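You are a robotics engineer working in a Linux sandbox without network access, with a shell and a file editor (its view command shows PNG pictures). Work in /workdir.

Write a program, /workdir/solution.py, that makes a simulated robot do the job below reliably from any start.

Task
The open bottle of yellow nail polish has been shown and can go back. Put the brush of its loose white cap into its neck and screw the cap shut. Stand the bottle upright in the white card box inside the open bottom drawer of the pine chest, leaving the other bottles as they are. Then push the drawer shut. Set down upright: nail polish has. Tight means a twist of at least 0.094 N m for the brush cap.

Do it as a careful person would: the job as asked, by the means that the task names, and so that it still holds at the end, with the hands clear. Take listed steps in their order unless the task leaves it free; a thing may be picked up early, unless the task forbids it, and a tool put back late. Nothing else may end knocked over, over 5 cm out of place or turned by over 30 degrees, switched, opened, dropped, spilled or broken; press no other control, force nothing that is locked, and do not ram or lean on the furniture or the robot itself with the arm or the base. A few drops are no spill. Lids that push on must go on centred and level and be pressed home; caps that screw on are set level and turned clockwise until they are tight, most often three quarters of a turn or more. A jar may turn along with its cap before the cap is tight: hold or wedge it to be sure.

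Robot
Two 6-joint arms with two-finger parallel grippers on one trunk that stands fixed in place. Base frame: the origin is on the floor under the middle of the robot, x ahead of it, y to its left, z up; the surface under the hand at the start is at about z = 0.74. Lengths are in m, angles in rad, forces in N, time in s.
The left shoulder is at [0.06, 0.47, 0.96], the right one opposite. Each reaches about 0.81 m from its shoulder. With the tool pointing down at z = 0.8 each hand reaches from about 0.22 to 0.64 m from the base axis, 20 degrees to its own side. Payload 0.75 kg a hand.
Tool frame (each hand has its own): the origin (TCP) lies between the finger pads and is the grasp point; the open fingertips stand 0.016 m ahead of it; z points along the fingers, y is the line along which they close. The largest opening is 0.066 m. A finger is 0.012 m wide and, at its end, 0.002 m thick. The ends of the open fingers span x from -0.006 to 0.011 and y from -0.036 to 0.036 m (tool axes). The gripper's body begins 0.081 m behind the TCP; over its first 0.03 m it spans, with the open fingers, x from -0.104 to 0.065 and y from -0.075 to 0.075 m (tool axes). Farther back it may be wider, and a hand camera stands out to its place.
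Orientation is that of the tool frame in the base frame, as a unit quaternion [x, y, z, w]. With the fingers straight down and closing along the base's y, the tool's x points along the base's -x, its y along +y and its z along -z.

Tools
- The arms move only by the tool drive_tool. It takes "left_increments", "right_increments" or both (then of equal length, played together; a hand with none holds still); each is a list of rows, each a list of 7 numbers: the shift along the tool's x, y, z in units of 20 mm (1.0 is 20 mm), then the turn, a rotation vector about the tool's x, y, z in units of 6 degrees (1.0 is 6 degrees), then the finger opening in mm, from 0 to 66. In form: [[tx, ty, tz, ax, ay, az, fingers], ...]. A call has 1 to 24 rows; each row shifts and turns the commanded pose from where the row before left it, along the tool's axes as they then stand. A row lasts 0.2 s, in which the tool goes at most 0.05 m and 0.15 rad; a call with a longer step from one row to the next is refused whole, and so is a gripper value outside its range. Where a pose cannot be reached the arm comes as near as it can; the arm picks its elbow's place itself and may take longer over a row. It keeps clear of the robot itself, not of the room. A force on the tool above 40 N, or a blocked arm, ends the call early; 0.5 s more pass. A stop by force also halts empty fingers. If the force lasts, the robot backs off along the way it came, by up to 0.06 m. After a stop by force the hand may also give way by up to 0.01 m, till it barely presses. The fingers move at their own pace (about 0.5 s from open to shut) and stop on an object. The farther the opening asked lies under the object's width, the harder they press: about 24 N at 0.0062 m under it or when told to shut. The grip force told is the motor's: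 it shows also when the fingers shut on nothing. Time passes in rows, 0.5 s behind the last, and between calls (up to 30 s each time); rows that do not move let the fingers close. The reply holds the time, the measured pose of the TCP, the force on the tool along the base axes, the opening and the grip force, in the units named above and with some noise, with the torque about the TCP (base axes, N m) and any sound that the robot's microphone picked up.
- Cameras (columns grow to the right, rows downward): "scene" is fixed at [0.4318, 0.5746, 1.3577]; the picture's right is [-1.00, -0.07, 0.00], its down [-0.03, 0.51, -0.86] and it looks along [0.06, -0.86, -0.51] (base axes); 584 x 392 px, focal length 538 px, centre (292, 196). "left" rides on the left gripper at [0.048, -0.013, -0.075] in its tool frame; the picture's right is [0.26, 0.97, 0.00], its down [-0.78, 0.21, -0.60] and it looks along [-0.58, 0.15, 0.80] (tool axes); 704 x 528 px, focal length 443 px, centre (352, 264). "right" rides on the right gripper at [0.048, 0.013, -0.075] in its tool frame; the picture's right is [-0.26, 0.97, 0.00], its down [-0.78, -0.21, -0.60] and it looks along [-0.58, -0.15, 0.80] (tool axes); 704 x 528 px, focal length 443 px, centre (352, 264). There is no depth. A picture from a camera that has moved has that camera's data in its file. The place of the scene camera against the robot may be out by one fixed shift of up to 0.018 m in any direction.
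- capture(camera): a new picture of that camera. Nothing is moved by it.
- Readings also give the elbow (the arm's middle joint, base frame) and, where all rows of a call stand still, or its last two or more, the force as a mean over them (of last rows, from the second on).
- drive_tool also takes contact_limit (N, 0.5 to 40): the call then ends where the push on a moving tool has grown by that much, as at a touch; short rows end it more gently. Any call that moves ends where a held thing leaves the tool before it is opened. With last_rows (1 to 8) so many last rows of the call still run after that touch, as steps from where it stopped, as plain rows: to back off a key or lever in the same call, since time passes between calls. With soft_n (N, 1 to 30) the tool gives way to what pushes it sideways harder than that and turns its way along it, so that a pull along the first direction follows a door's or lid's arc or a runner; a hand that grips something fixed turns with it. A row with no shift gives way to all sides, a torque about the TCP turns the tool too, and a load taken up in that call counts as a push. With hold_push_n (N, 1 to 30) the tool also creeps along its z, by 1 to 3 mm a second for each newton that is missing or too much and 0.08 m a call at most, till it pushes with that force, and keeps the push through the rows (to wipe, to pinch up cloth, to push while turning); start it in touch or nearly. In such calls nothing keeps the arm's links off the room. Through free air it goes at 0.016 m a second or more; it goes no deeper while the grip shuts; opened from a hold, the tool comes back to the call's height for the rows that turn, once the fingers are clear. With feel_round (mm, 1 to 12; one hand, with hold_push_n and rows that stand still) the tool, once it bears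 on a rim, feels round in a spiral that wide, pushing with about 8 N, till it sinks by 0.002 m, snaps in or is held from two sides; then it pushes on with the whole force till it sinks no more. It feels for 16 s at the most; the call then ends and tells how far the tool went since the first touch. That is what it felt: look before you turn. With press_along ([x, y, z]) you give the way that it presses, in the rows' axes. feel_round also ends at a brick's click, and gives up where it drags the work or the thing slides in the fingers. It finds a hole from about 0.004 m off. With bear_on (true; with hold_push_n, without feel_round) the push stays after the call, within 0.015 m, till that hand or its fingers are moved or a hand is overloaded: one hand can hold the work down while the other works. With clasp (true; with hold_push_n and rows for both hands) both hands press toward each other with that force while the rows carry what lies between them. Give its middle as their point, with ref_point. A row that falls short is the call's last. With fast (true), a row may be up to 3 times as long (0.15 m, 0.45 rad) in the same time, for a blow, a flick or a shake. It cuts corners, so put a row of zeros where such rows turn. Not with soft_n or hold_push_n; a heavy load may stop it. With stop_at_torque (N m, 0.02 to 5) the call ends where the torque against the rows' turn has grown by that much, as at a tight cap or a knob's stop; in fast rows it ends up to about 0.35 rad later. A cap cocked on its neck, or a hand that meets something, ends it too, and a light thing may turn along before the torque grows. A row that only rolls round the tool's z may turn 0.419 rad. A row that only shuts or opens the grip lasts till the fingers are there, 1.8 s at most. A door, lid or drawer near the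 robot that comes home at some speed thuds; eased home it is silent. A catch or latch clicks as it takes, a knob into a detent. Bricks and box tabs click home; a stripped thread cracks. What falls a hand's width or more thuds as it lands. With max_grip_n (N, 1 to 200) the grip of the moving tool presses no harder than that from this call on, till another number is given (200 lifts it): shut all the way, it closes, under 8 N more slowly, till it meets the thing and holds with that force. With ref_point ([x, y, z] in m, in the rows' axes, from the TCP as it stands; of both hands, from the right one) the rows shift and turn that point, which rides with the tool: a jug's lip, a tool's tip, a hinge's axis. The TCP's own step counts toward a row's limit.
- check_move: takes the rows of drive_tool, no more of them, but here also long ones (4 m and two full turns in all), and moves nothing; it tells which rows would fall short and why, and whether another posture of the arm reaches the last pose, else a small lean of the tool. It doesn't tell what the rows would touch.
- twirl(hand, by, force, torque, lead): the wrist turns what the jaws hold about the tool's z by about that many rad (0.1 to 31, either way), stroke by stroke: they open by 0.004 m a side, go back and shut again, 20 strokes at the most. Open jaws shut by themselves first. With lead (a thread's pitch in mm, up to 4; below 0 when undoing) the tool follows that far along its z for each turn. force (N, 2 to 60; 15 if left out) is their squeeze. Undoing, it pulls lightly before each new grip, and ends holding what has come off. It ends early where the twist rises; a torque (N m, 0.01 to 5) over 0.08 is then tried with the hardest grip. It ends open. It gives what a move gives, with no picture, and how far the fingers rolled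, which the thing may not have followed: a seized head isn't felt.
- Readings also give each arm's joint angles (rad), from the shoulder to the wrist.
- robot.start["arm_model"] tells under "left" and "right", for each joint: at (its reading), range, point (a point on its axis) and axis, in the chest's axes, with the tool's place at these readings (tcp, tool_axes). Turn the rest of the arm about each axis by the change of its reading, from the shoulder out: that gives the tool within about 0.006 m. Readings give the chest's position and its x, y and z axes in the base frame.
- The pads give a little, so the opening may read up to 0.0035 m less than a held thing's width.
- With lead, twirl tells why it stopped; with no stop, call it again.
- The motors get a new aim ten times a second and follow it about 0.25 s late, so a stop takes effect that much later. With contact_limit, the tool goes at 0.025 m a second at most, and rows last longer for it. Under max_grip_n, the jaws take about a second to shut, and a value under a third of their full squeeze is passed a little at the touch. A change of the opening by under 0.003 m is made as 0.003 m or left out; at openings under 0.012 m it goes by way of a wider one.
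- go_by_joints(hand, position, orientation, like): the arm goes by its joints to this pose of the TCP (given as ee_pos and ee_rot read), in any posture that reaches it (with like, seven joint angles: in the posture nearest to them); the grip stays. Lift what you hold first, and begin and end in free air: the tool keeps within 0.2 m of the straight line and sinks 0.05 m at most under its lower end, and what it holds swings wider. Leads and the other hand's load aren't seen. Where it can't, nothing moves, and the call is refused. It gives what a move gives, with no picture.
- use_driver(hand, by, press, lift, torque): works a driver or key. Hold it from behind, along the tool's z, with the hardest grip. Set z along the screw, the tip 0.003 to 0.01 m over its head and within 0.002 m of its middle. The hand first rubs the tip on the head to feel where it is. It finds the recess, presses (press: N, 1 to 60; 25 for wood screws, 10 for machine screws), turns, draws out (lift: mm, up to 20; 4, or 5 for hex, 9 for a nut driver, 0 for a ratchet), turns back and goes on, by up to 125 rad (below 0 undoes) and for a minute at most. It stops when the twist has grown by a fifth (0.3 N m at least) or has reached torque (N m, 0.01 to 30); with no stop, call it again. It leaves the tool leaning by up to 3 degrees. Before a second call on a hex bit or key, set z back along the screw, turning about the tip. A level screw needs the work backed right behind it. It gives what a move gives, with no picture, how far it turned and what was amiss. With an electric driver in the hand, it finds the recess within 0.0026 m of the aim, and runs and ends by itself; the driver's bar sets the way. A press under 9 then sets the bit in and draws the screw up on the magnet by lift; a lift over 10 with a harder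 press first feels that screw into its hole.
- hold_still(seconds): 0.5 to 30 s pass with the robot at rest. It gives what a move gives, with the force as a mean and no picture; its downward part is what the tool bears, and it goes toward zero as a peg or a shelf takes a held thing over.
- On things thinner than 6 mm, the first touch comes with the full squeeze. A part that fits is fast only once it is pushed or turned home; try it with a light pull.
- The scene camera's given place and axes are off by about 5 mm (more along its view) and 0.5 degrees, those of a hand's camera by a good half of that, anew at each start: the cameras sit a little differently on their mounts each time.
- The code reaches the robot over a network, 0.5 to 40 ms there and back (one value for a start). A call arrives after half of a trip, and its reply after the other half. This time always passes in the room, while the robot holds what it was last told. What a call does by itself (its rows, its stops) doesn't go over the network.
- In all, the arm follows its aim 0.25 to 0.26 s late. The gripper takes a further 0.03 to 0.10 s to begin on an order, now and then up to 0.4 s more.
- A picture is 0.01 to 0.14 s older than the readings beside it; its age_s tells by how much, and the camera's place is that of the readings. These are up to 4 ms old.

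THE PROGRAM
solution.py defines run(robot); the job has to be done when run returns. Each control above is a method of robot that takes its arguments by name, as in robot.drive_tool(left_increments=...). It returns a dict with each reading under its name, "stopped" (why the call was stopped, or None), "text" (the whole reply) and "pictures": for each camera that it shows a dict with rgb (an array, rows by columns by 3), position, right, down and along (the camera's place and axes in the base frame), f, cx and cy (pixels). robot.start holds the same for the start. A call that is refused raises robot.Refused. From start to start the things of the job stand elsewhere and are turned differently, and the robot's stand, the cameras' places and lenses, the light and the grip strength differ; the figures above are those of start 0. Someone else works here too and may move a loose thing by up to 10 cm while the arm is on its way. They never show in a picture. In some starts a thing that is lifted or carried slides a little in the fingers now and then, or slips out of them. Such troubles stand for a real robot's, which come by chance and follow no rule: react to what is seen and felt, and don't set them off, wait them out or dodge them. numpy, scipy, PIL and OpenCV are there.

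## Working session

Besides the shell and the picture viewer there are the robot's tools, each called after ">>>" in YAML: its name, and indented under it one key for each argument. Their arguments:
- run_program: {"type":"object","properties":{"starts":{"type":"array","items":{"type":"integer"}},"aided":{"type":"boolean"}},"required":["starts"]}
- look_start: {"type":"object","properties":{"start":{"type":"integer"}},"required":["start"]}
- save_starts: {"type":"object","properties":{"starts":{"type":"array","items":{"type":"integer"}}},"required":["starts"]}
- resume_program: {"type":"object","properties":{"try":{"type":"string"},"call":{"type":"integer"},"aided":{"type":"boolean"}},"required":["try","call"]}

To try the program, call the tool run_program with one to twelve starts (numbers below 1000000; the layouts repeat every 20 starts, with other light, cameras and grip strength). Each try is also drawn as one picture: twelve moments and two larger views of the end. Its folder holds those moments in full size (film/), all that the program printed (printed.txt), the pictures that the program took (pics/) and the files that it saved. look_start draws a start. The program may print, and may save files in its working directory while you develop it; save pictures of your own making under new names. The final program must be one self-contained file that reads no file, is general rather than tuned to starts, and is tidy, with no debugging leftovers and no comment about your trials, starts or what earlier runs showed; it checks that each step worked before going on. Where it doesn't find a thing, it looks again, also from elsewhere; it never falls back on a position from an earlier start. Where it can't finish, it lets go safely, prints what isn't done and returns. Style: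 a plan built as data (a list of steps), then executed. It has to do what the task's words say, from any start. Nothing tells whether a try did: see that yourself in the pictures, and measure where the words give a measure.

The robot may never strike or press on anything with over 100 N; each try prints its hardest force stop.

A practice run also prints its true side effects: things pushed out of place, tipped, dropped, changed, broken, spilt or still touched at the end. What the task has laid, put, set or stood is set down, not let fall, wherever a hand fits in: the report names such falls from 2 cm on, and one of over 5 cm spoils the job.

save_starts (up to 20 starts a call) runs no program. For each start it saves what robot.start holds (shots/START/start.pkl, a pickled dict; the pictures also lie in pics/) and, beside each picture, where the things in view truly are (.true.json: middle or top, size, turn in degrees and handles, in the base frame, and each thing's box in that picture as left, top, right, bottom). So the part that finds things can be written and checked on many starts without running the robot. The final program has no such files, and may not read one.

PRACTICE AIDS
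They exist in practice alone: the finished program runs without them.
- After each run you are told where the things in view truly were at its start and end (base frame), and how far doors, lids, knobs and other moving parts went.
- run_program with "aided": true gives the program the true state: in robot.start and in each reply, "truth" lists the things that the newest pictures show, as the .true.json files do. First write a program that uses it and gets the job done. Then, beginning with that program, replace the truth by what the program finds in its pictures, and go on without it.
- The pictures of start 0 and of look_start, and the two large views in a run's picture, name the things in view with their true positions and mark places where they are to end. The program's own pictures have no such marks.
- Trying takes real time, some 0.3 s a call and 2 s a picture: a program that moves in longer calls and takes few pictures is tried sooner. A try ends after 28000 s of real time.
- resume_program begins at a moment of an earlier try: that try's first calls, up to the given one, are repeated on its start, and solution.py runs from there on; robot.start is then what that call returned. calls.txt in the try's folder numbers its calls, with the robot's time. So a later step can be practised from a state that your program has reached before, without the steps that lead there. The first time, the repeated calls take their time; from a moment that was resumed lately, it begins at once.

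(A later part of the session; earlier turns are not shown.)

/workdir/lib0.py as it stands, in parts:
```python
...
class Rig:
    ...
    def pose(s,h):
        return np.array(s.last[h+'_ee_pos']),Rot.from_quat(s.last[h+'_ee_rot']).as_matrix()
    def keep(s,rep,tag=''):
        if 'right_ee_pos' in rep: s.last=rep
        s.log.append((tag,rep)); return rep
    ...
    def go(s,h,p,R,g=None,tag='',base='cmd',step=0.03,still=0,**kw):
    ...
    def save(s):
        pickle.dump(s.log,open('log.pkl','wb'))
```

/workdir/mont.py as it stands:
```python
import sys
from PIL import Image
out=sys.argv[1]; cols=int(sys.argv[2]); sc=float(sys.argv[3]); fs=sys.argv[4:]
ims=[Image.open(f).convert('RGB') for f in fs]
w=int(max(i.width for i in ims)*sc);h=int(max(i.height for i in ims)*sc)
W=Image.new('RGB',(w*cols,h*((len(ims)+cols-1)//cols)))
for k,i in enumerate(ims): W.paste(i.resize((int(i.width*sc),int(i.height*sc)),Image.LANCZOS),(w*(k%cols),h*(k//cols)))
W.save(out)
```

View /workdir/v/a.png

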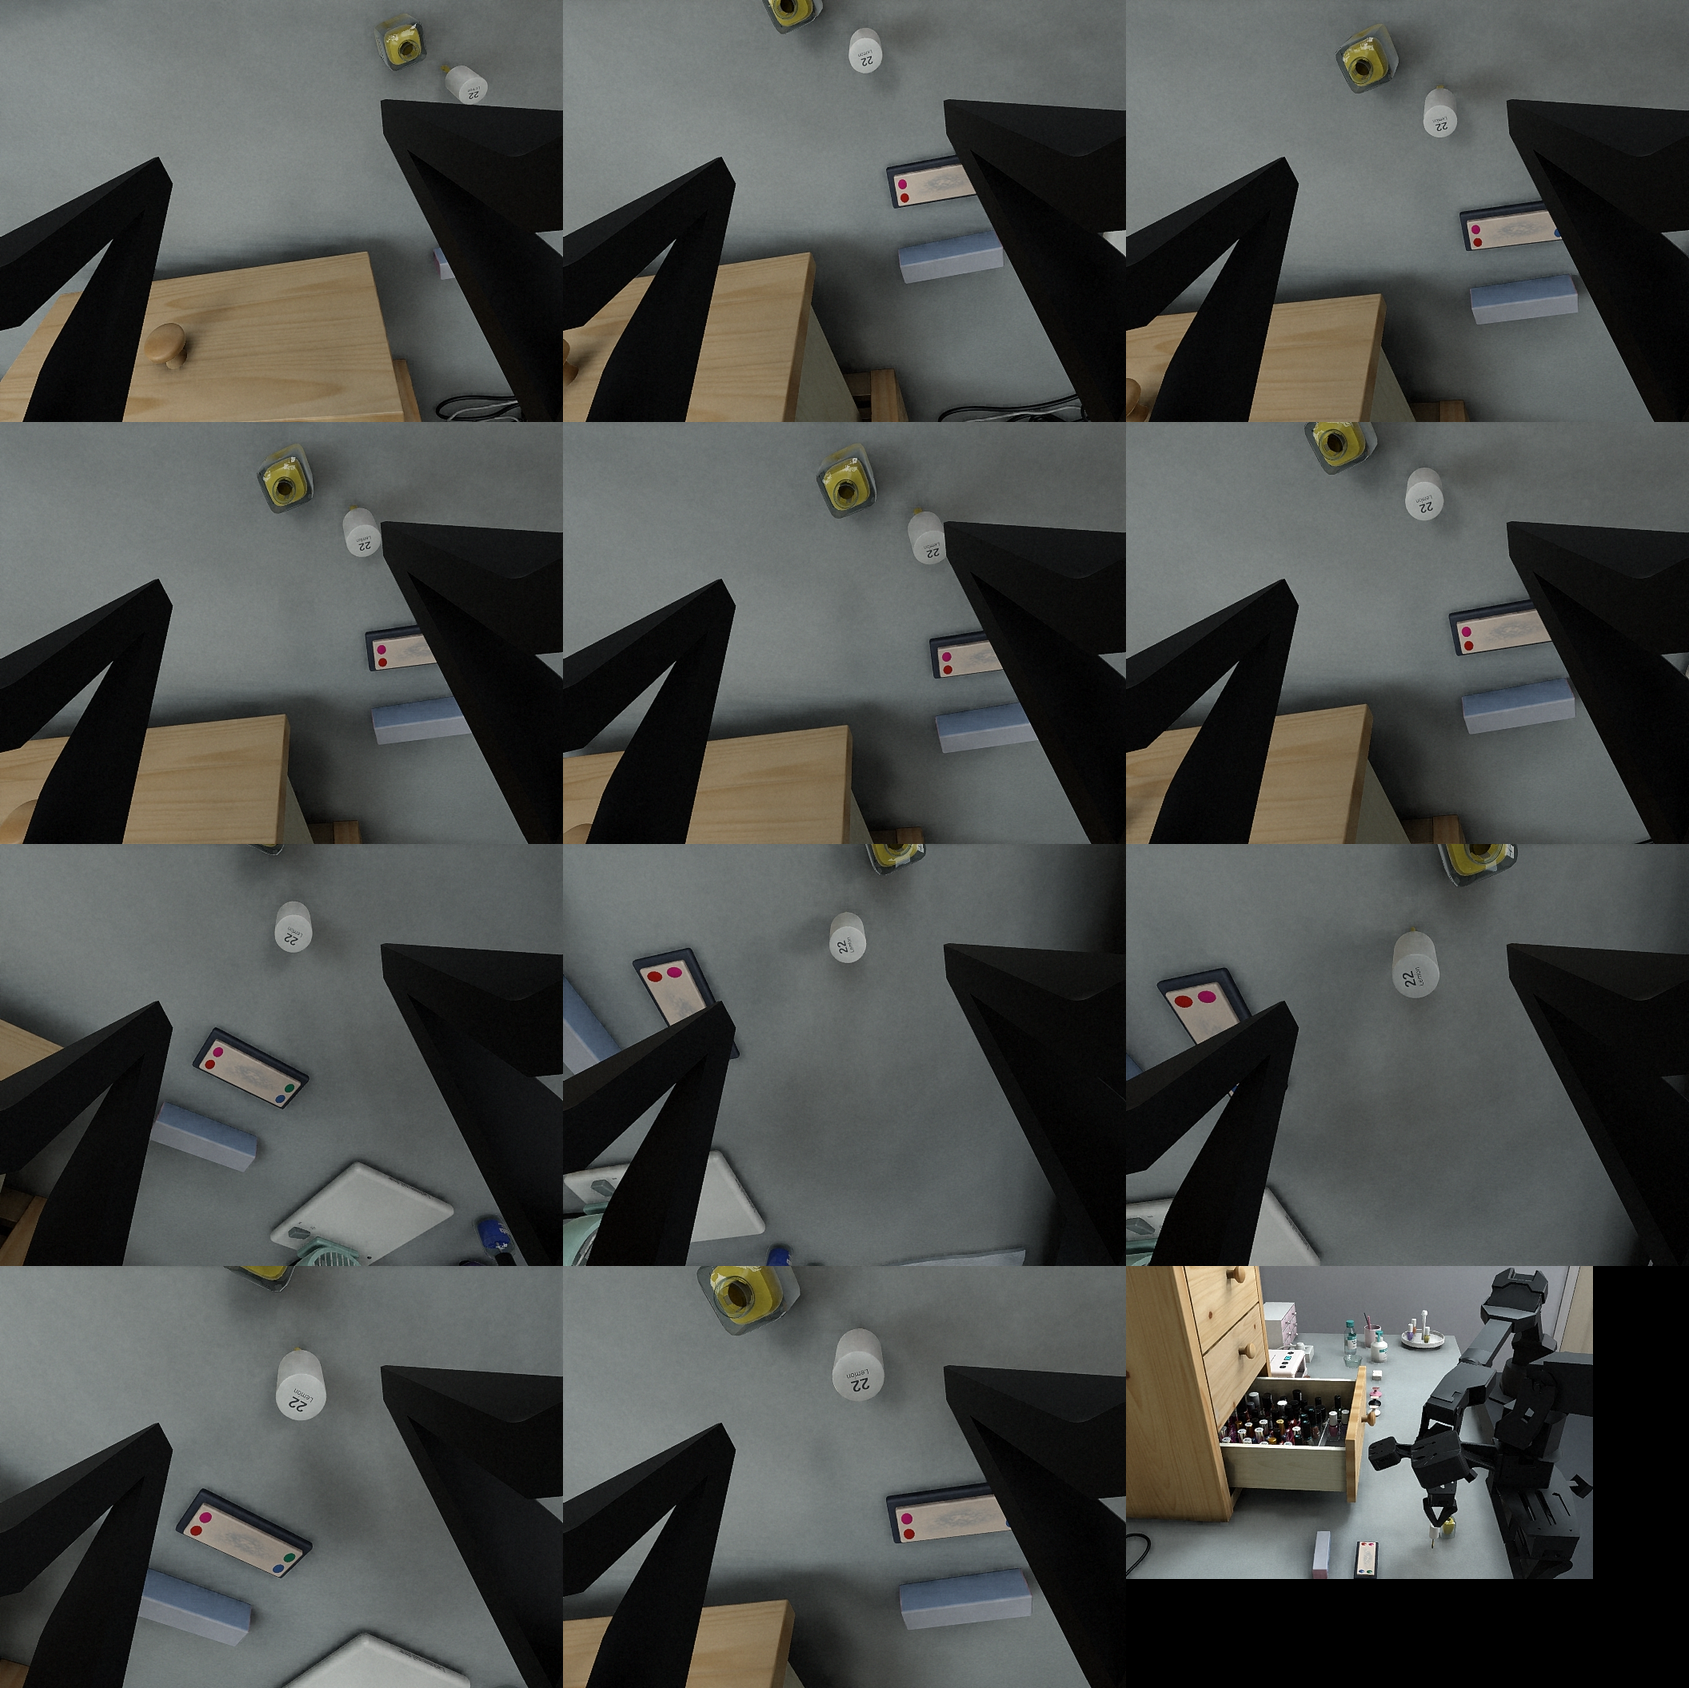

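```bash
cd /workdir; cat runs/003_start0/calls.txt | cut -c1-150 | head -8; cat > kin.py <<'E'
import numpy as np, pickle
from scipy.spatial.transform import Rotation as Rot
from scipy.optimize import least_squares
np.set_printoptions(precision=4,suppress=True,linewidth=200)
J=[0,1,3,4,5,6]
class Kin:
    def __init__(s,start,h):
        m=start['arm_model'][h]
        s.q0=np.array(m['at'])[J]; s.pt=np.array(m['point'])[J]+[0,0,0.96]; s.ax=np.array(m['axis'])[J]
        s.ax/=np.linalg.norm(s.ax,axis=1)[:,None]
        s.lo,s.hi=np.array(m['range'])[J].T
        s.p0=np.array(m['tcp'])+[0,0,0.96]; s.R0=Rot.from_matrix(np.array(m['tool_axes']).T).as_matrix()
    def fk(s,q,jac=False):
        R=np.eye(3);t=np.zeros(3);A=[];P=[]
        for i in range(6):
            A.append(R@s.ax[i]);P.append(R@s.pt[i]+t)
            r=Rot.from_rotvec(s.ax[i]*(q[i]-s.q0[i])).as_matrix()
            t=R@(s.pt[i]-r@s.pt[i])+t;R=R@r
        p=R@s.p0+t;Rt=R@s.R0
        if jac:
            A=np.array(A);P=np.array(P)
            return p,Rt,np.vstack([np.cross(A,p-P).T,A.T])
        return p,Rt
    def ik(s,p,R,q):
        q=np.array(q,float)
        for i in range(60):
            pp,RR,Jm=s.fk(q,True)
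            e=np.r_[p-pp,Rot.from_matrix(R@RR.T).as_rotvec()]
            if np.abs(e).max()<1e-6: break
            d=np.linalg.solve(Jm.T@Jm+1e-5*np.eye(6),Jm.T@e)
            q=np.clip(q+d*min(1,0.3/np.abs(d).max()),s.lo,s.hi)
        return q,np.linalg.norm(e[:3])+0.1*np.linalg.norm(e[3:])
def boxpts(o):
    c=np.array(o['centre']);sz=np.array(o['size']);R=Rot.from_euler('z',o['yaw'],degrees=True).as_matrix()
    if o['name']=='brush cap':
        a=np.linspace(0,6.283,72);top=c+[0,0,0.029]
        ring=np.c_[np.cos(a),np.sin(a),0*a]*0.009
        return np.vstack([top+ring,top+ring-[0,0,0.028],top+ring*0.2-[0,0,0.058]])
    return np.array([c+R@(sz/2*[i,j,k]) for i in(-1,1) for j in(-1,1) for k in(-1,1)])
def campose(pic):
    return np.array(pic['position']),np.c_[pic['right'],pic['down'],pic['along']]
def proj(P,c,R,pic):
    x=(P-c)@R
    return np.c_[pic['cx']+pic['f']*x[:,0]/x[:,2],pic['cy']+pic['f']*x[:,1]/x[:,2]]
E
cat > a1.py <<'E'
from kin import *
st=pickle.load(open('shots/0/start.pkl','rb'));K=Kin(st,'right')
log=pickle.load(open('runs/003_start0/log.pkl','rb'))
for tag,r in log:
    if 'right_ee_pos' in r:
        last=r;q=np.array(r['right_joint angles'])[J]; p,R=K.fk(q)
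        #print(tag,(p-r['right_ee_pos'])*1000,q)
    elif 'right' in r['pictures']:
        pic=r['pictures']['right'];c,R=campose(pic)
        Rt=Rot.from_quat(last['right_ee_rot']).as_matrix();pt=np.array(last['right_ee_pos'])
        obs=[o for o in r['truth'] if o['name'] in('brush cap','swatch plate','buffing block','nail polish bottle') and o['centre'][2]<0.78]
        if tag=='a': print(r['truth'][:4], pic['age_s'])
        print(tag,q,Rt.T@(c-pt)*1000)
E
python3 a1.py
```

```text
1 2.2 s drive_tool
2 4.1 s drive_tool
3 4.1 s capture
4 4.9 s drive_tool
5 5.6 s drive_tool
6 6.4 s drive_tool
7 7.7 s drive_tool
8 7.7 s capture
[{'name': 'nail polish bottle', 'centre': [0.3, -0.036, 0.765], 'size': [0.026, 0.026, 0.05], 'yaw': 10.0, 'tilt': 0, 'foot_top_z': [0.74, 0.79]}, {'name': 'bottom drawer', 'centre': [0.643, -0.248, 0.831], 'handles': [[0.455, -0.248, 0.87]], 'moves': 'slides', 'axis': [-1.0, 0.0, 0.0], 'now': 0.253, 'shut_open': [0.0, 0.27]}, {'name': 'brush cap', 'centre': [0.33, 0.0, 0.769], 'size': [0.018, 0.018, 0.058], 'yaw': -90.0, 'tilt': 0, 'foot_top_z': [0.74, 0.798]}, {'name': 'swatch plate', 'centre': [0.45, 0.04, 0.745], 'size': [0.085, 0.04, 0.01], 'yaw': -90.0, 'tilt': 0, 'foot_top_z': [0.74, 0.75]}] 0.126
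a [ 1.038  0.272  1.576 -0.003  1.299  1.042] [ 48.8027  12.4595 -74.2744]
p0 [ 1.047  0.714  0.962 -0.003  1.466  1.051] [ 48.8798  12.8531 -74.5205]
p1 [ 1.096  0.703  1.049 -0.005  1.426  1.098] [ 49.1262  12.0045 -74.8985]
p2 [ 1.077  0.595  1.234 -0.005  1.346  1.082] [ 49.027   11.7126 -74.8317]
p3 [ 1.075  0.593  1.292 -0.005  1.265  1.079] [ 48.9016  12.1106 -74.2979]
p4 [ 1.054  0.735  1.025 -0.005  1.381  1.058] [ 49.1533  12.3545 -74.3222]
p5 [ 1.051  0.749  1.    -0.003  1.398  0.253] [ 49.3267  12.8668 -74.4715]
p6 [ 1.051  0.749  1.    -0.005  1.396 -0.543] [ 48.8182  13.3946 -74.5984]
p7 [ 1.049  0.794  1.07  -0.003  1.269 -0.546] [ 49.0484  13.6341 -74.1033]
p8 [ 1.049  0.798  1.08  -0.007  1.267  0.243] [ 49.246   12.818  -74.5567]
p9 [ 1.049  0.798  1.08  -0.007  1.265  1.04 ] [ 48.9557  12.1469 -74.6684]
```

```bash
cd /workdir; python3 -c "
from PIL import Image
a=Image.open('runs/003_start0/pics/029_right.png');b=Image.open('runs/003_start0/pics/015_right.png')
W=Image.new('RGB',(1404,800))
W.paste(a,(0,0));W.paste(b.crop((290,10,500,190)).resize((700,600),Image.BICUBIC),(704,0))
W.paste(a.crop((150,0,430,100)).resize((700,250),Image.BICUBIC),(0,540))
W.save('v/a.png')"
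```

```text
(no output)
```

View /workdir/v/a.png

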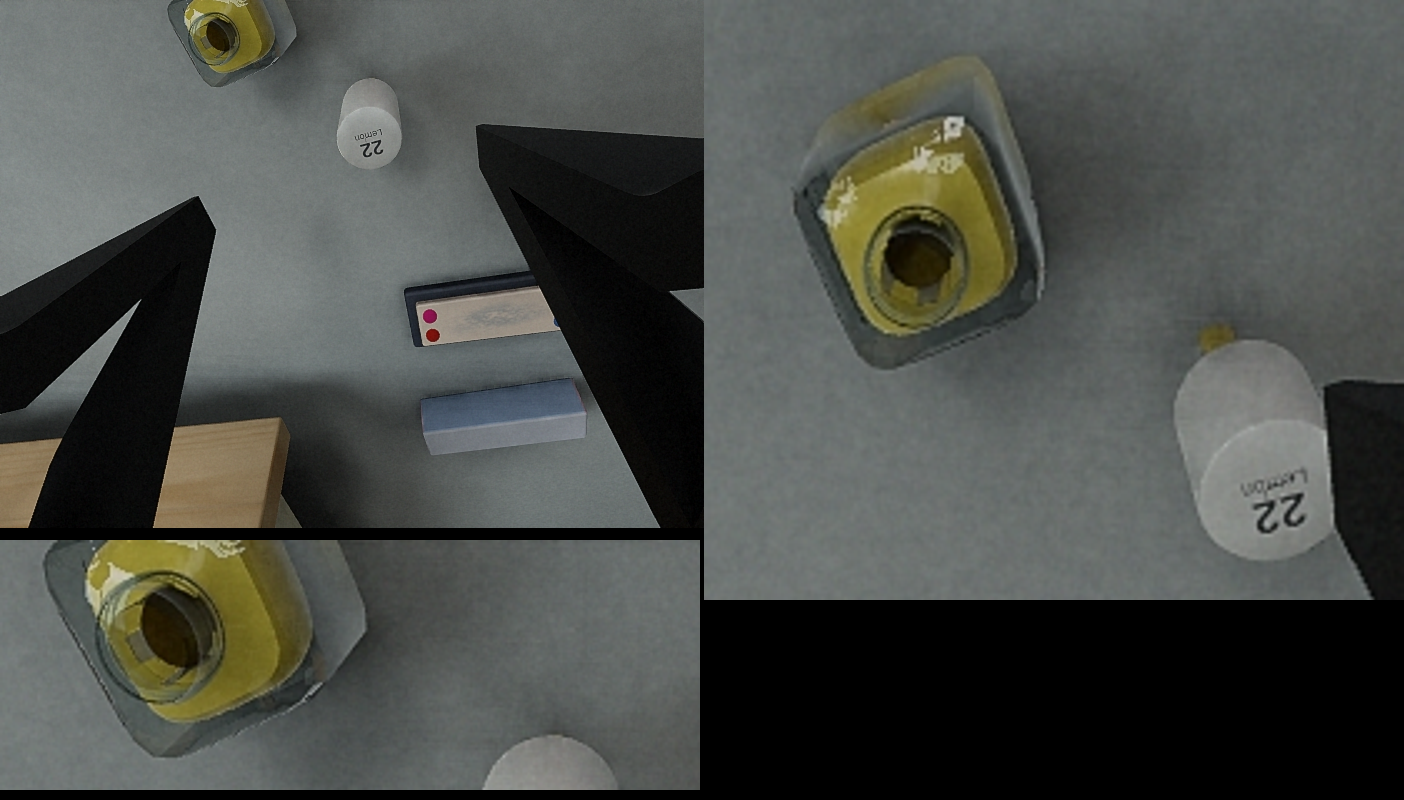

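```bash
cd /workdir; cat > a2.py <<'E'
from kin import *
import cv2,sys
from scipy import ndimage as ni
def blobs(m,lo,hi):
    n,l,s,c=cv2.connectedComponentsWithStats(m.astype(np.uint8))
    return [(c[i]+0.5,s[i]) for i in range(1,n) if lo<=s[i,4]<=hi and s[i,0]>0 and s[i,1]>0]
def feats(pic):
    im=cv2.GaussianBlur(pic['rgb'].astype(np.float32),(0,0),0.7);r,g,b=im.transpose(2,0,1)
    F={}
    def one(n,m,lo=40,hi=900):
        B=[x for x in blobs(m,lo,hi) if x[1][4]>0.62*x[1][2]*x[1][3] and 0.6<x[1][2]/x[1][3]<1.7]
        if B: F[n]=[x[0] for x in B]
    one('mag',(g<0.5*r)&(b>g+12)&(r>60))
    one('red',(g<0.5*r)&(b<=g+12)&(r>60))
    one('grn',(r<0.5*g)&(g>b)&(g>40))
    one('blu',(r<0.6*b)&(b>g*1.25)&(b>60),40,400)
    y=((r+g)/2-b>35)&(abs(r-g)<0.15*r)
    y=ni.binary_closing(y,iterations=2)
    dark=(g<50)&(r>b*1.6)&ni.binary_fill_holes(y)
    one('hole',ni.binary_opening(dark,iterations=2),80,2000)
    return F
if __name__=='__main__':
  log=pickle.load(open('runs/003_start0/log.pkl','rb'))
  for tag,r in log:
    if 'right_ee_pos' not in r and 'right' in r['pictures']:
        pic=r['pictures']['right'];c,R=campose(pic)
        F=feats(pic)
        s=''
        for n,L in F.items():
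            for u in L:
                d=R@np.r_[(u-[352,264])/pic['f'],1];z=0.777 if n=='hole' else 0.75
                P=c+d*(z-c[2])/d[2]
                s+=f' {n} {P[:2]*1000//0.1/10}'
        print(tag,s)
E
python3 a2.py
```

```text
a  hole [301.3 -26.6]
p0  mag [442.4  15.1] red [456.1  14.7]
p1  mag [440.5  11.3] red [454.4  10.9] hole [295.2 -30.6]
p2  mag [443.6   8.2] red [457.6   7.8] hole [298.  -33.1]
p3  mag [442.7  11. ] red [456.5  10.6] hole [297.7 -30.5]
p4  mag [442.   12.7] red [455.7  12.3] hole [297.7 -28.5]
p5  mag [443.3  12.4] red [457.  12.] grn [446.3  76.3] blu [460.2  76. ]
p6  mag [445.1  14.6] red [458.9  14.3]
p7  mag [442.2  11.7] red [455.6  11.3]
p8  mag [442.8  10.3] red [456.7   9.9] grn [446.9  74.5] blu [460.9  74.1]
p9  mag [440.8   9.8] red [454.5   9.3] hole [295.6 -30.7]
```

```bash
cd /workdir; cat > a3.py <<'E'
from kin import *
st=pickle.load(open('shots/0/start.pkl','rb'));K=Kin(st,'right')
log=pickle.load(open('runs/003_start0/log.pkl','rb'))
def down(yaw=0.0):
    return Rot.from_euler('z',yaw).as_matrix()@np.diag([-1.,1,-1])
c=np.array([0.33,0,0.785])
cmd={'a':([0.28,-0.1,0.95],0),'same':([0.28,-0.1,0.95],0)}
for i,(d,y) in enumerate([((0,0,.13),0),((-0.03,0,.13),0),((-0.03,-0.03,.13),0),((-0.03,-0.03,.1),0),((0,0,.1),0),((0,0,.1),0.8),((0,0,.1),1.6),((0,0,.05),1.6),((0,0,.05),0.8),((0,0,.05),0)]): cmd[f'p{i}']=(c+d,y)
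qp=K.q0
for tag,r in log:
    if 'right_ee_pos' in r and tag in cmd:
        q=np.array(r['right_joint angles'])[J]; p,R=K.fk(q)
        qc,e=K.ik(np.array(cmd[tag][0]),down(cmd[tag][1]),q)
        _,_,Jm=K.fk(q,True)
        tau=Jm.T@np.r_[r['right_ft_force'],r['right_torque']]
        print(tag,'fkerr',((p-r['right_ee_pos'])*1000).round(1),'dcmd',((qc-qp)*1000).round(0),'cmd-q',((qc-q)*1000).round(0),'tau',tau.round(2));qp=qc
E
python3 a3.py
```

```text
a fkerr [-0.1 -0.3 -0.2] dcmd [ 371.  353. -104.   -1. -257.  372.] cmd-q [ -4.  14. -17.   4.  -2.  -9.] tau [-0.35  1.04  4.98 -0.02  3.37  0.01]
same fkerr [-0.2  0.  -0.4] dcmd [-0.  0. -0. -0.  0.  0.] cmd-q [ -6.  10. -12.   4.  -2.  -9.] tau [-0.43  0.88  4.69 -0.07  3.18  0.04]
same fkerr [-0.2 -0.1 -0.5] dcmd [0. 0. 0. 0. 0. 0.] cmd-q [ -6.  10. -12.   4.  -2.  -9.] tau [-0.46  1.04  4.67 -0.13  3.08 -0.01]
same fkerr [-0.   0.2 -0. ] dcmd [-0.  0.  0. -0. -0.  0.] cmd-q [ -6.  10. -10.   4.  -2.  -9.] tau [-0.24  0.96  4.49 -0.05  2.97 -0.03]
p0 fkerr [-0.1 -0.1 -0.1] dcmd [  15.  440. -613.   -0.  174.   15.] cmd-q [  2.  12. -16.   4.   4.  -3.] tau [-0.57  2.69  6.26 -0.14  4.44 -0.02]
p1 fkerr [0.1 0.  0.7] dcmd [ 49. -64. 116.   0. -51.  49.] cmd-q [  2. -42.  13.   6.  -7.  -0.] tau [-0.46 -0.73 -6.14 -0.14 -5.04 -0.05]
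p2 fkerr [-0.5 -0.   0.6] dcmd [ -27. -104.  182.   -0.  -78.  -27.] cmd-q [ -6. -38.  10.   6.  -5. -12.] tau [-0.04 -0.83 -6.01  0.1  -4.39  0.07]
p3 fkerr [-0.2 -0.3 -0.6] dcmd [  0.  30.  52.   0. -82.  -0.] cmd-q [-4. -6.  4.  6. -6. -9.] tau [ 0.22 -1.84 -3.49  0.19 -1.72  0.07]
p4 fkerr [-0.2 -0.   0.1] dcmd [ -22.  158. -285.   -0.  127.  -22.] cmd-q [ -5.  10. -14.   6.   5. -10.] tau [-0.05  2.2   6.23  0.1   4.47  0.06]
p5 fkerr [-0.5 -0.1 -0.3] dcmd [   0.    0.   -1.   -1.    1. -800.] cmd-q [ -2.  -3.  10.   3. -12.  -5.] tau [-0.27 -0.6   1.18 -0.2   1.65  0.03]
p6 fkerr [-0.5 -0.1 -0.1] dcmd [   0.    0.   -0.   -1.    0. -800.] cmd-q [ -2.  -3.  10.   5. -10.  -8.] tau [ 0.08 -1.67 -1.01 -0.1   0.12  0.01]
p7 fkerr [-0.4  0.4  0.3] dcmd [   0.   53.   72.   -0. -126.    0.] cmd-q [ 0.  5. 12.  3. -8. -5.] tau [ 0.38 -2.92 -2.11  0.06 -0.31  0.02]
p8 fkerr [-0.3  0.  -0.2] dcmd [ -0.  -0.   0.   1.  -0. 800.] cmd-q [ 0.  1.  3.  7. -6.  5.] tau [-0.05 -1.06  0.43 -0.13  1.06 -0.05]
p9 fkerr [-0.1  0.1 -0.1] dcmd [ -0.  -0.   1.   1.  -1. 800.] cmd-q [ 0.  1.  3.  8. -5.  8.] tau [ 0.01 -1.13  0.48 -0.13  1.18 -0.07]
```

```bash
cd /workdir
cat > e2.py <<'E'
def run(robot):
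    g=Rig(robot)
    try:
        g.go('left',[0.28,0.25,1.0],down(0),tag='leftaway')
        c=np.array([0.33,-0.05,0.85])
        g.go('right',c+[0,0,0.05],down(0),tag='a')
        g.go('right',c,down(0),tag='a')
        for k in range(3):
            r=g.keep(robot.hold_still(seconds=2),'hold'); print('hold',(g.pose('right')[0]-c)*1000,r['right_ft_force'])
        L=[]
        for ax in range(3):
            for k in [1,2,3,4,5,6,5,4,3,2,1,0,-1,-2,-3,-4,-3,-2,-1,0]:
                d=np.zeros(3);d[ax]=k*0.001
                r=g.go('right',c+d,down(0),tag=f's{ax}_{k}')
                L.append((ax,k,g.pose('right')[0]-c,r['right_joint angles']))
        pickle.dump(L,open('L.pkl','wb'))
    finally:
        g.save()
E
cat lib0.py e2.py > solution.py
```

```text
(no output)
```

>>> run_program:
  starts: [0]

```text
start 0: the program ran to its end; ended at 57 s after 66 calls; force stops 0; side effects: none; picture: runs/004_start0/film.png
truly, at the start (base frame, m): nail polish bottle middle [0.3, -0.036, 0.765], turned 10.0 degrees; bottom drawer middle [0.643, -0.248, 0.831], slid to 0.253 (shut 0.0, open 0.27); brush cap middle [0.33, 0.0, 0.769], turned -90.0 degrees; swatch plate middle [0.45, 0.04, 0.745], turned -90.0 degrees; brush cap middle [0.517, -0.279, 0.84], turned -94.0 degrees; buffing block middle [0.53, 0.04, 0.752], turned -86.0 degrees; brush cap middle [0.545, -0.271, 0.84], turned -94.0 degrees; nail polish bottle middle [0.517, -0.279, 0.827], turned -94.0 degrees; brush cap middle [0.545, -0.362, 0.836], turned -60.0 degrees; nail polish bottle middle [0.545, -0.271, 0.827], turned -94.0 degrees; brush cap middle [0.616, -0.122, 0.843], turned -70.0 degrees; card box middle [0.535, -0.202, 0.818], turned -93.0 degrees; brush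 cap middle [0.601, -0.153, 0.843], turned -105.0 degrees; brush cap middle [0.592, -0.266, 0.843], turned -98.0 degrees; brush cap middle [0.581, -0.319, 0.833], turned -120.0 degrees; brush cap middle [0.589, -0.294, 0.833], turned -50.0 degrees
truly, at the end (base frame, m): nail polish bottle middle [0.3, -0.036, 0.765], turned 10.0 degrees; bottom drawer middle [0.643, -0.248, 0.831], slid to 0.253 (shut 0.0, open 0.27); brush cap middle [0.33, 0.0, 0.769], turned -90.0 degrees; swatch plate middle [0.45, 0.04, 0.745], turned -90.0 degrees; buffing block middle [0.53, 0.04, 0.752], turned -86.0 degrees; card box middle [0.535, -0.202, 0.818], turned -93.0 degrees; brush cap middle [0.601, -0.153, 0.843], turned -105.0 degrees; brush cap middle [0.517, -0.279, 0.84], turned -94.0 degrees; nail polish bottle middle [0.517, -0.279, 0.827], turned -94.0 degrees; brush cap middle [0.616, -0.122, 0.843], turned -70.0 degrees; brush cap middle [0.545, -0.271, 0.84], turned -94.0 degrees; nail polish bottle middle [0.545, -0.271, 0.827], turned -94.0 degrees; brush cap middle [0.595, -0.211, 0.843], turned -80.0 degrees; brush cap middle [0.611, -0.182, 0.843], turned -85.0 degrees; nail polish bottle middle [0.595, -0.211, 0.824], turned -80.0 degrees; brush cap middle [0.49, 0.365, 0.779], turned -90.0 degrees
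truly, parts that move: bottom drawer slides from 0 (shut) to 270 (open) mm: 253 at the start, 253 to 253 on the way, 253 at the end
23 -0.11] F [-5.4, -10.0, -3.6] T [0.33, -0.21, 0.01] w 0.066 0.1 None []
s2_1 t 43.1 err mm [ 0.4 -2.8 -6.8] deg [-0.8   0.23 -0.11] F [-5.7, -9.8, -2.9] T [0.36, -0.18, 0.01] w 0.066 0.1 None []
s2_2 t 43.9 err mm [ 0.4 -2.7 -7.6] deg [-0.8   0.23 -0.11] F [-4.0, -7.4, -2.3] T [0.34, -0.14, 0.0] w 0.066 0.0 None []
s2_3 t 44.6 err mm [-0.4 -3.1 -8.2] deg [-1.15  0.34 -0.11] F [-5.2, -7.9, -3.8] T [0.32, -0.17, 0.0] w 0.066 0.0 None []
s2_4 t 45.3 err mm [ 0.2 -2.9 -8.3] deg [-1.03  0.34 -0.11] F [-3.9, -8.1, -3.4] T [0.35, -0.18, -0.01] w 0.066 0.0 None []
s2_5 t 46.1 err mm [ 0.2 -2.8 -8.9] deg [-1.03  0.34 -0.11] F [-5.1, -8.6, -4.2] T [0.36, -0.17, 0.04] w 0.066 0.1 None []
s2_6 t 46.8 err mm [ 0.2 -2.7 -9. ] deg [-1.15  0.34 -0.11] F [-4.8, -8.1, -4.3] T [0.32, -0.2, 0.04] w 0.066 0.0 None []
s2_5 t 47.5 err mm [ 0.3 -2.6 -7.9] deg [-1.15  0.34 -0.11] F [1.1, 0.4, -1.4] T [-0.09, 0.05, -0.01] w 0.066 0.0 None []
s2_4 t 48.3 err mm [ 0.3 -2.5 -6.8] deg [-1.03  0.34 -0.11] F [0.6, 1.3, -0.7] T [-0.22, 0.19, -0.06] w 0.066 0.1 None []
s2_3 t 49.0 err mm [ 0.4 -2.3 -5.7] deg [-1.03  0.34 -0.11] F [1.0, 2.1, -0.2] T [-0.3, 0.26, 0.02] w 0.066 0.1 None []
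s2_2 t 49.8 err mm [ 0.5 -1.7 -4.6] deg [-0.8   0.23 -0.11] F [4.4, 7.0, 0.0] T [-0.28, 0.23, -0.01] w 0.066 0.1 None []
s2_1 t 50.5 err mm [ 0.7 -1.5 -3.7] deg [-0.69  0.11 -0.11] F [5.0, 6.7, 0.4] T [-0.33, 0.26, 0.0] w 0.066 0.0 None []
s2_0 t 51.2 err mm [ 0.8 -1.2 -2.7] deg [-0.57  0.11 -0.11] F [2.8, 4.5, 1.4] T [-0.32, 0.21, 0.03] w 0.066 0.0 None []
s2_-1 t 52.0 err mm [ 1.3 -0.4 -2. ] deg [-0.46  0.   -0.11] F [5.4, 8.2, 1.0] T [-0.32, 0.24, -0.02] w 0.066 0.2 None []
s2_-2 t 52.7 err mm [ 1.3 -0.3 -1.1] deg [-0.34  0.   -0.11] F [2.8, 4.5, 1.8] T [-0.3, 0.22, 0.02] w 0.066 0.0 None []
s2_-3 t 53.4 err mm [ 1.5  0.  -0.2] deg [-0.34 -0.11 -0.11] F [2.8, 3.3, 3.2] T [-0.32, 0.2, -0.01] w 0.066 0.1 None []
s2_-4 t 54.1 err mm [1.7 0.4 0.6] deg [-0.23 -0.23 -0.11] F [5.3, 6.4, 4.3] T [-0.3, 0.22, 0.03] w 0.066 0.0 None []
s2_-3 t 54.9 err mm [ 1.4 -0.1 -0.9] deg [-0.34 -0.23 -0.11] F [3.2, 6.5, 1.7] T [-0.06, 0.02, -0.02] w 0.066 0.1 None []
s2_-2 t 55.6 err mm [ 1.4 -0.3 -2. ] deg [-0.34 -0.23 -0.11] F [0.2, 0.6, 0.4] T [0.25, -0.11, -0.01] w 0.066 0.0 None []
s2_-1 t 56.4 err mm [ 1.3 -0.5 -3. ] deg [-0.34 -0.11 -0.11] F [-0.2, 0.8, -1.2] T [0.34, -0.21, 0.03] w 0.066 0.0 None []
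s2_0 t 57.1 err mm [ 1.2 -0.6 -4. ] deg [-0.34 -0.11 -0.11] F [5.7, 6.2, -1.0] T [0.34, -0.2, 0.0] w 0.066 0.0 None []
```

```bash
cd /workdir; grep hold runs/004_start0/printed.txt; cat > a3.py <<'E'
from kin import *
st=pickle.load(open('shots/0/start.pkl','rb'));K=Kin(st,'right')
def down(yaw=0.0):
    return Rot.from_euler('z',yaw).as_matrix()@np.diag([-1.,1,-1])
c=np.array([0.33,-0.05,0.85])
L=pickle.load(open('runs/004_start0/L.pkl','rb'))
q0=None
for ax,k,p,q in L:
    q=np.array(q)[J];d=np.zeros(3);d[ax]=k/1000
    qc,_=K.ik(c+d,down(),q)
    if q0 is None:q0=qc
    print(ax,'%2d'%k,(p*1000).round(1),'q',((q-q0)*1000).round(0).astype(int),'cmd-q',((qc-q)*1000).round(0).astype(int))
E
python3 a3.py
```

```text
hold [0.3 0.6 3.9] [2.8, 2.1, 5.0]
hold [0.1 0.2 3.1] [-0.5, 0.1, 4.8]
hold [0.  0.1 2.6] [-1.8, -2.9, 2.9]
0  1 [0.  0.1 2.4] q [ 4 -7  5 -4 -2  6] cmd-q [-4  7 -5  4  2 -6]
0  2 [ 0.3 -0.2  1.5] q [ 2 -6  5 -4 -2  6] cmd-q [-4  8 -8  4  3 -7]
0  3 [ 1.9 -0.5  1.7] q [-1 -4  2 -4  0  4] cmd-q [-3  7 -8  4  3 -7]
0  4 [ 2.8 -0.2  1.6] q [-1 -2 -2 -4  2  4] cmd-q [-4  7 -7  4  2 -9]
0  5 [ 4.2 -0.7  2. ] q [-5  0 -5 -4  3  1] cmd-q [-2  7 -8  4  3 -7]
0  6 [ 4.4 -0.6  2. ] q [-5  0 -7 -4  3  1] cmd-q [-4  9 -9  4  4 -9]
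0  5 [ 4.6 -0.4  2.2] q [-5  1 -9 -4  5  1] cmd-q [-2  6 -4  4  1 -7]
0  4 [ 4.6 -0.3  2.2] q [-5  1 -9 -4  5  1] cmd-q [ 0  4  0  4 -1 -6]
0  3 [ 4.6 -0.3  2.1] q [-5  1 -9 -4  5  1] cmd-q [ 1  2  3  4 -2 -4]
0  2 [3.9 0.1 2.1] q [-3  1 -9 -4  5  1] cmd-q [ 1  1  6  4 -4 -2]
0  1 [3.6 0.2 1.9] q [-3  1 -9 -4  5  1] cmd-q [ 3 -1  9  4 -5 -1]
0  0 [2.  0.9 1.3] q [ 0  1 -9 -4  5  4] cmd-q [ 1 -3 13  4 -7 -2]
0 -1 [1.7 0.7 0.9] q [ 0  1 -7 -4  5  4] cmd-q [ 3 -5 14  4 -8  0]
0 -2 [1.1 0.2 0.2] q [ 2  1 -5 -4  5  6] cmd-q [  3  -6  15   4 -10  -1]
0 -3 [-0.8 -0.7 -1.6] q [ 4  1  4 -4  2  8] cmd-q [ 2 -8  9  4 -8 -1]
0 -4 [-2.1 -1.  -2.7] q [ 6  1  7 -4  0  9] cmd-q [  2 -10   9   4  -7   0]
0 -3 [-2.2 -1.1 -2.8] q [ 6  1  7 -4  0  9] cmd-q [ 0 -8  6  4 -6 -2]
0 -2 [-2.2 -1.1 -2.8] q [ 6  1  7 -4  0  9] cmd-q [-1 -6  3  4 -5 -4]
0 -1 [-2.1 -1.2 -2.8] q [ 6  1  7 -4  0  9] cmd-q [-3 -5  0  4 -3 -5]
0  0 [-1.1 -1.2 -2.7] q [ 4  1  7 -4  0  9] cmd-q [-3 -3 -3  4 -2 -7]
1  1 [-0.7 -0.5 -1.9] q [ 4  1  4 -4  0  9] cmd-q [-2  0 -5  4  1 -6]
1  2 [ 0.2  0.4 -0.8] q [ 4  1 -2 -4  0  9] cmd-q [-1  3 -4  4  3 -5]
1  3 [1.1 1.9 1.3] q [ 4  1 -9 -4  3  9] cmd-q [ 0  5 -2  4  2 -4]
1  4 [1.4 2.9 2.4] q [  4   5 -16  -4   9   9] cmd-q [ 2  4 -1  4 -2 -3]
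1  5 [1.2 3.6 2.5] q [  6   5 -17  -4  10   9] cmd-q [ 1  7 -5  4  0 -2]
1  6 [1.3 4.6 2.1] q [  6   8 -23  -4  12   9] cmd-q [ 2  7 -4  4  0  0]
1  5 [1.4 4.7 2. ] q [  6   8 -23  -4  12   9] cmd-q [ 1  4  1  4 -2 -2]
1  4 [1.4 4.8 2. ] q [  6  10 -24  -4  12   9] cmd-q [ 0 -1  7  4 -5 -3]
1  3 [1.  4.3 1.3] q [  6  10 -21  -4  12   9] cmd-q [-2 -4 10  4 -7 -4]
1  2 [ 0.6  3.1 -0.1] q [  6  10 -17  -4  10   9] cmd-q [-3 -6 11  4 -7 -5]
1  1 [ 0.2  2.2 -0.9] q [  6  10 -14  -4  10   9] cmd-q [-4 -9 13  4 -9 -6]
1  0 [-0.5  0.2 -3.8] q [ 4 10 -3 -4  5  9] cmd-q [ -3 -12   7   4  -7  -7]
1 -1 [-0.3 -0.1 -3.9] q [ 4 10 -3 -4  5  9] cmd-q [ -4 -15  12   4  -9  -8]
1 -2 [-0.4 -2.7 -6.6] q [ 2 10  7 -4  0  8] cmd-q [ -3 -17   7   4  -6  -8]
1 -3 [-0.5 -3.  -6.9] q [ 0 10  7 -4  0  6] cmd-q [ -2 -20  12   4  -8  -7]
1 -4 [-0.7 -4.2 -8.1] q [ 0  8 12 -4 -4  6] cmd-q [ -3 -21  11   4  -7  -8]
1 -3 [-0.9 -4.7 -8.6] q [ 0  8 16 -4 -4  4] cmd-q [ -2 -18   3   4  -4  -5]
1 -2 [-0.9 -4.7 -8.5] q [-1  8 16 -4 -4  4] cmd-q [  0 -15  -2   4  -2  -4]
1 -1 [-0.8 -4.5 -8.2] q [-1  8 14 -6 -4  6] cmd-q [  1 -13  -5   6   0  -5]
1  0 [ 0.3 -3.1 -6.6] q [ 0  8  9 -6 -2  6] cmd-q [  1 -10  -5   6   0  -4]
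2  1 [ 0.4 -2.8 -5.8] q [ 0  8  5 -6  0  6] cmd-q [  1 -11  -2   6   1  -4]
2  2 [ 0.4 -2.7 -5.6] q [ 0  8  5 -6  2  6] cmd-q [  1 -13  -4   6   1  -4]
2  3 [-0.4 -3.1 -5.2] q [ 0  8  4 -6  7  6] cmd-q [  1 -14  -4   6  -1  -4]
2  4 [ 0.2 -2.9 -4.3] q [ 0  8  0 -6  9  6] cmd-q [  1 -15  -1   6  -1  -4]
2  5 [ 0.2 -2.8 -3.9] q [ 0  8  0 -6 10  6] cmd-q [  1 -17  -2   6   1  -4]
2  6 [ 0.2 -2.7 -3. ] q [ 0  8 -3 -6 14  6] cmd-q [  1 -18   0   6  -1  -4]
2  5 [ 0.3 -2.6 -2.9] q [ 0  8 -3 -6 14  6] cmd-q [  1 -17   1   6  -3  -4]
2  4 [ 0.3 -2.5 -2.8] q [ 0  8 -3 -6 14  6] cmd-q [  1 -15   2   6  -6  -4]
2  3 [ 0.4 -2.3 -2.7] q [ 0  8 -3 -6 14  6] cmd-q [  1 -14   3   6  -8  -4]
2  2 [ 0.5 -1.7 -2.6] q [ 0  8 -3 -6 10  6] cmd-q [  1 -13   4   6  -7  -4]
2  1 [ 0.7 -1.5 -2.7] q [ 0  8 -3 -6  9  6] cmd-q [  1 -11   6   6  -8  -4]
2  0 [ 0.8 -1.2 -2.7] q [ 0  8 -3 -6  7  6] cmd-q [  1 -10   7   6  -9  -4]
2 -1 [ 1.3 -0.4 -3. ] q [ 0  8 -3 -6  2  6] cmd-q [ 1 -8  8  6 -6 -4]
2 -2 [ 1.3 -0.3 -3.1] q [ 0  8 -2 -6  2  6] cmd-q [ 1 -7  8  6 -9 -4]
2 -3 [ 1.5  0.  -3.2] q [ 0  8 -2 -6 -2  6] cmd-q [ 1 -6  9  6 -7 -4]
2 -4 [ 1.7  0.4 -3.4] q [ 0  8 -2 -6 -5  6] cmd-q [ 1 -4 10  6 -7 -4]
2 -3 [ 1.4 -0.1 -3.9] q [ 0  8  0 -6 -5  6] cmd-q [ 1 -6  7  6 -4 -4]
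2 -2 [ 1.4 -0.3 -4. ] q [ 0  8  0 -6 -5  6] cmd-q [ 1 -7  6  6 -2 -4]
2 -1 [ 1.3 -0.5 -4. ] q [ 0  8  0 -6 -5  6] cmd-q [ 1 -8  5  6  1 -4]
2  0 [ 1.2 -0.6 -4. ] q [ 0  8  0 -6 -5  6] cmd-q [  1 -10   4   6   3  -4]
```

```bash
cd /workdir; cat > a4.py <<'E'
from kin import *
from PIL import Image
W=Image.new('RGB',(1600,1000))
for s in range(20):
    st=pickle.load(open(f'shots/{s}/start.pkl','rb'))
    o=''
    for h in('right','left'):
        pic=st['pictures'][h];c,R=campose(pic)
        m=st['arm_model'][h];Rt=np.array(m['tool_axes']).T;pt=np.array(m['tcp'])+[0,0,.96]
        o+=f" {(Rt.T@(c-pt)*1000).round(1)} {np.degrees(Rot.from_matrix(Rt.T@R).as_rotvec()).round(1)} {pic['rgb'].shape} {pic['f']}"
    print(s,o)
    im=Image.fromarray(st['pictures']['right']['rgb'])
    W.paste(im.crop((150,90,550,290)),(400*(s%4),200*(s//4)))
W.save('v/a.png')
E
python3 a4.py
```

```text
0  [ 49.1  12.  -74.3] [-25.7 -33.5 100.7] (528, 704, 3) 443.2 [ 48.  -12.9 -75.1] [-31.1 -24.1  72.4] (528, 704, 3) 443.2
1  [ 47.6  12.6 -74.6] [-25.7 -33.3 100.8] (528, 704, 3) 443.2 [ 48.3 -12.8 -74.7] [-31.2 -23.9  72.5] (528, 704, 3) 443.2
2  [ 48.9  12.4 -74.4] [-25.6 -33.4 100.9] (528, 704, 3) 443.2 [ 48.3 -12.8 -74.8] [-31.1 -24.   72.5] (528, 704, 3) 443.2
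3  [ 47.6  13.1 -74.6] [-25.6 -33.3 100.8] (528, 704, 3) 443.2 [ 48.3 -12.8 -75.1] [-31.1 -23.9  72.4] (528, 704, 3) 443.2
4  [ 47.5  12.6 -74.4] [-25.7 -33.4 100.8] (528, 704, 3) 443.2 [ 48.2 -12.7 -74.8] [-31.1 -24.   72.4] (528, 704, 3) 443.2
5  [ 47.5  13.2 -74.7] [-25.7 -33.5 100.8] (528, 704, 3) 443.2 [ 48.4 -12.8 -74.8] [-31.1 -24.1  72.4] (528, 704, 3) 443.2
6  [ 47.4  12.7 -74.7] [-25.7 -33.3 100.8] (528, 704, 3) 443.2 [ 48.3 -12.9 -75. ] [-31.2 -23.9  72.5] (528, 704, 3) 443.2
7  [ 47.4  12.7 -74.7] [-25.7 -33.3 100.8] (528, 704, 3) 443.2 [ 48.3 -12.7 -75. ] [-31.2 -23.9  72.5] (528, 704, 3) 443.2
8  [ 48.3  12.1 -74.5] [-25.7 -33.4 100.8] (528, 704, 3) 443.2 [ 48.3 -12.9 -74.8] [-31.2 -24.   72.5] (528, 704, 3) 443.2
9  [ 48.6  11.6 -74.4] [-25.7 -33.3 100.7] (528, 704, 3) 443.2 [ 48.1 -12.6 -75. ] [-31.2 -23.9  72.4] (528, 704, 3) 443.2
10  [ 47.4  12.7 -74.5] [-25.6 -33.4 100.9] (528, 704, 3) 443.2 [ 48.2 -12.7 -74.8] [-31.1 -24.   72.5] (528, 704, 3) 443.2
11  [ 47.6  13.3 -74.5] [-25.7 -33.4 100.8] (528, 704, 3) 443.2 [ 48.2 -12.9 -74.7] [-31.2 -24.   72.4] (528, 704, 3) 443.2
12  [ 48.3  11.9 -74.3] [-25.7 -33.5 100.8] (528, 704, 3) 443.2 [ 48.3 -12.7 -74.7] [-31.1 -24.   72.5] (528, 704, 3) 443.2
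13  [ 47.3  12.8 -74.6] [-25.6 -33.4 100.8] (528, 704, 3) 443.2 [ 48.2 -12.7 -75.1] [-31.1 -23.9  72.4] (528, 704, 3) 443.2
14  [ 47.5  13.4 -74.8] [-25.7 -33.4 100.9] (528, 704, 3) 443.2 [ 48.2 -12.8 -74.9] [-31.1 -24.   72.6] (528, 704, 3) 443.2
15  [ 48.6  12.1 -74.7] [-25.7 -33.4 100.8] (528, 704, 3) 443.2 [ 47.9 -12.8 -74.8] [-31.1 -24.   72.5] (528, 704, 3) 443.2
16  [ 47.6  11.7 -74.7] [-25.7 -33.4 100.9] (528, 704, 3) 443.2 [ 48.2 -12.8 -75.1] [-31.1 -24.   72.5] (528, 704, 3) 443.2
17  [ 47.4  12.6 -74.6] [-25.7 -33.4 100.8] (528, 704, 3) 443.2 [ 48.5 -12.7 -74.7] [-31.2 -24.   72.4] (528, 704, 3) 443.2
18  [ 49.   12.8 -74.4] [-25.7 -33.4 100.8] (528, 704, 3) 443.2 [ 48. -13. -75.] [-31.1 -24.   72.4] (528, 704, 3) 443.2
19  [ 49.1  13.4 -74.5] [-25.7 -33.3 100.7] (528, 704, 3) 443.2 [ 48.2 -12.7 -74.9] [-31.2 -23.9  72.3] (528, 704, 3) 443.2
```

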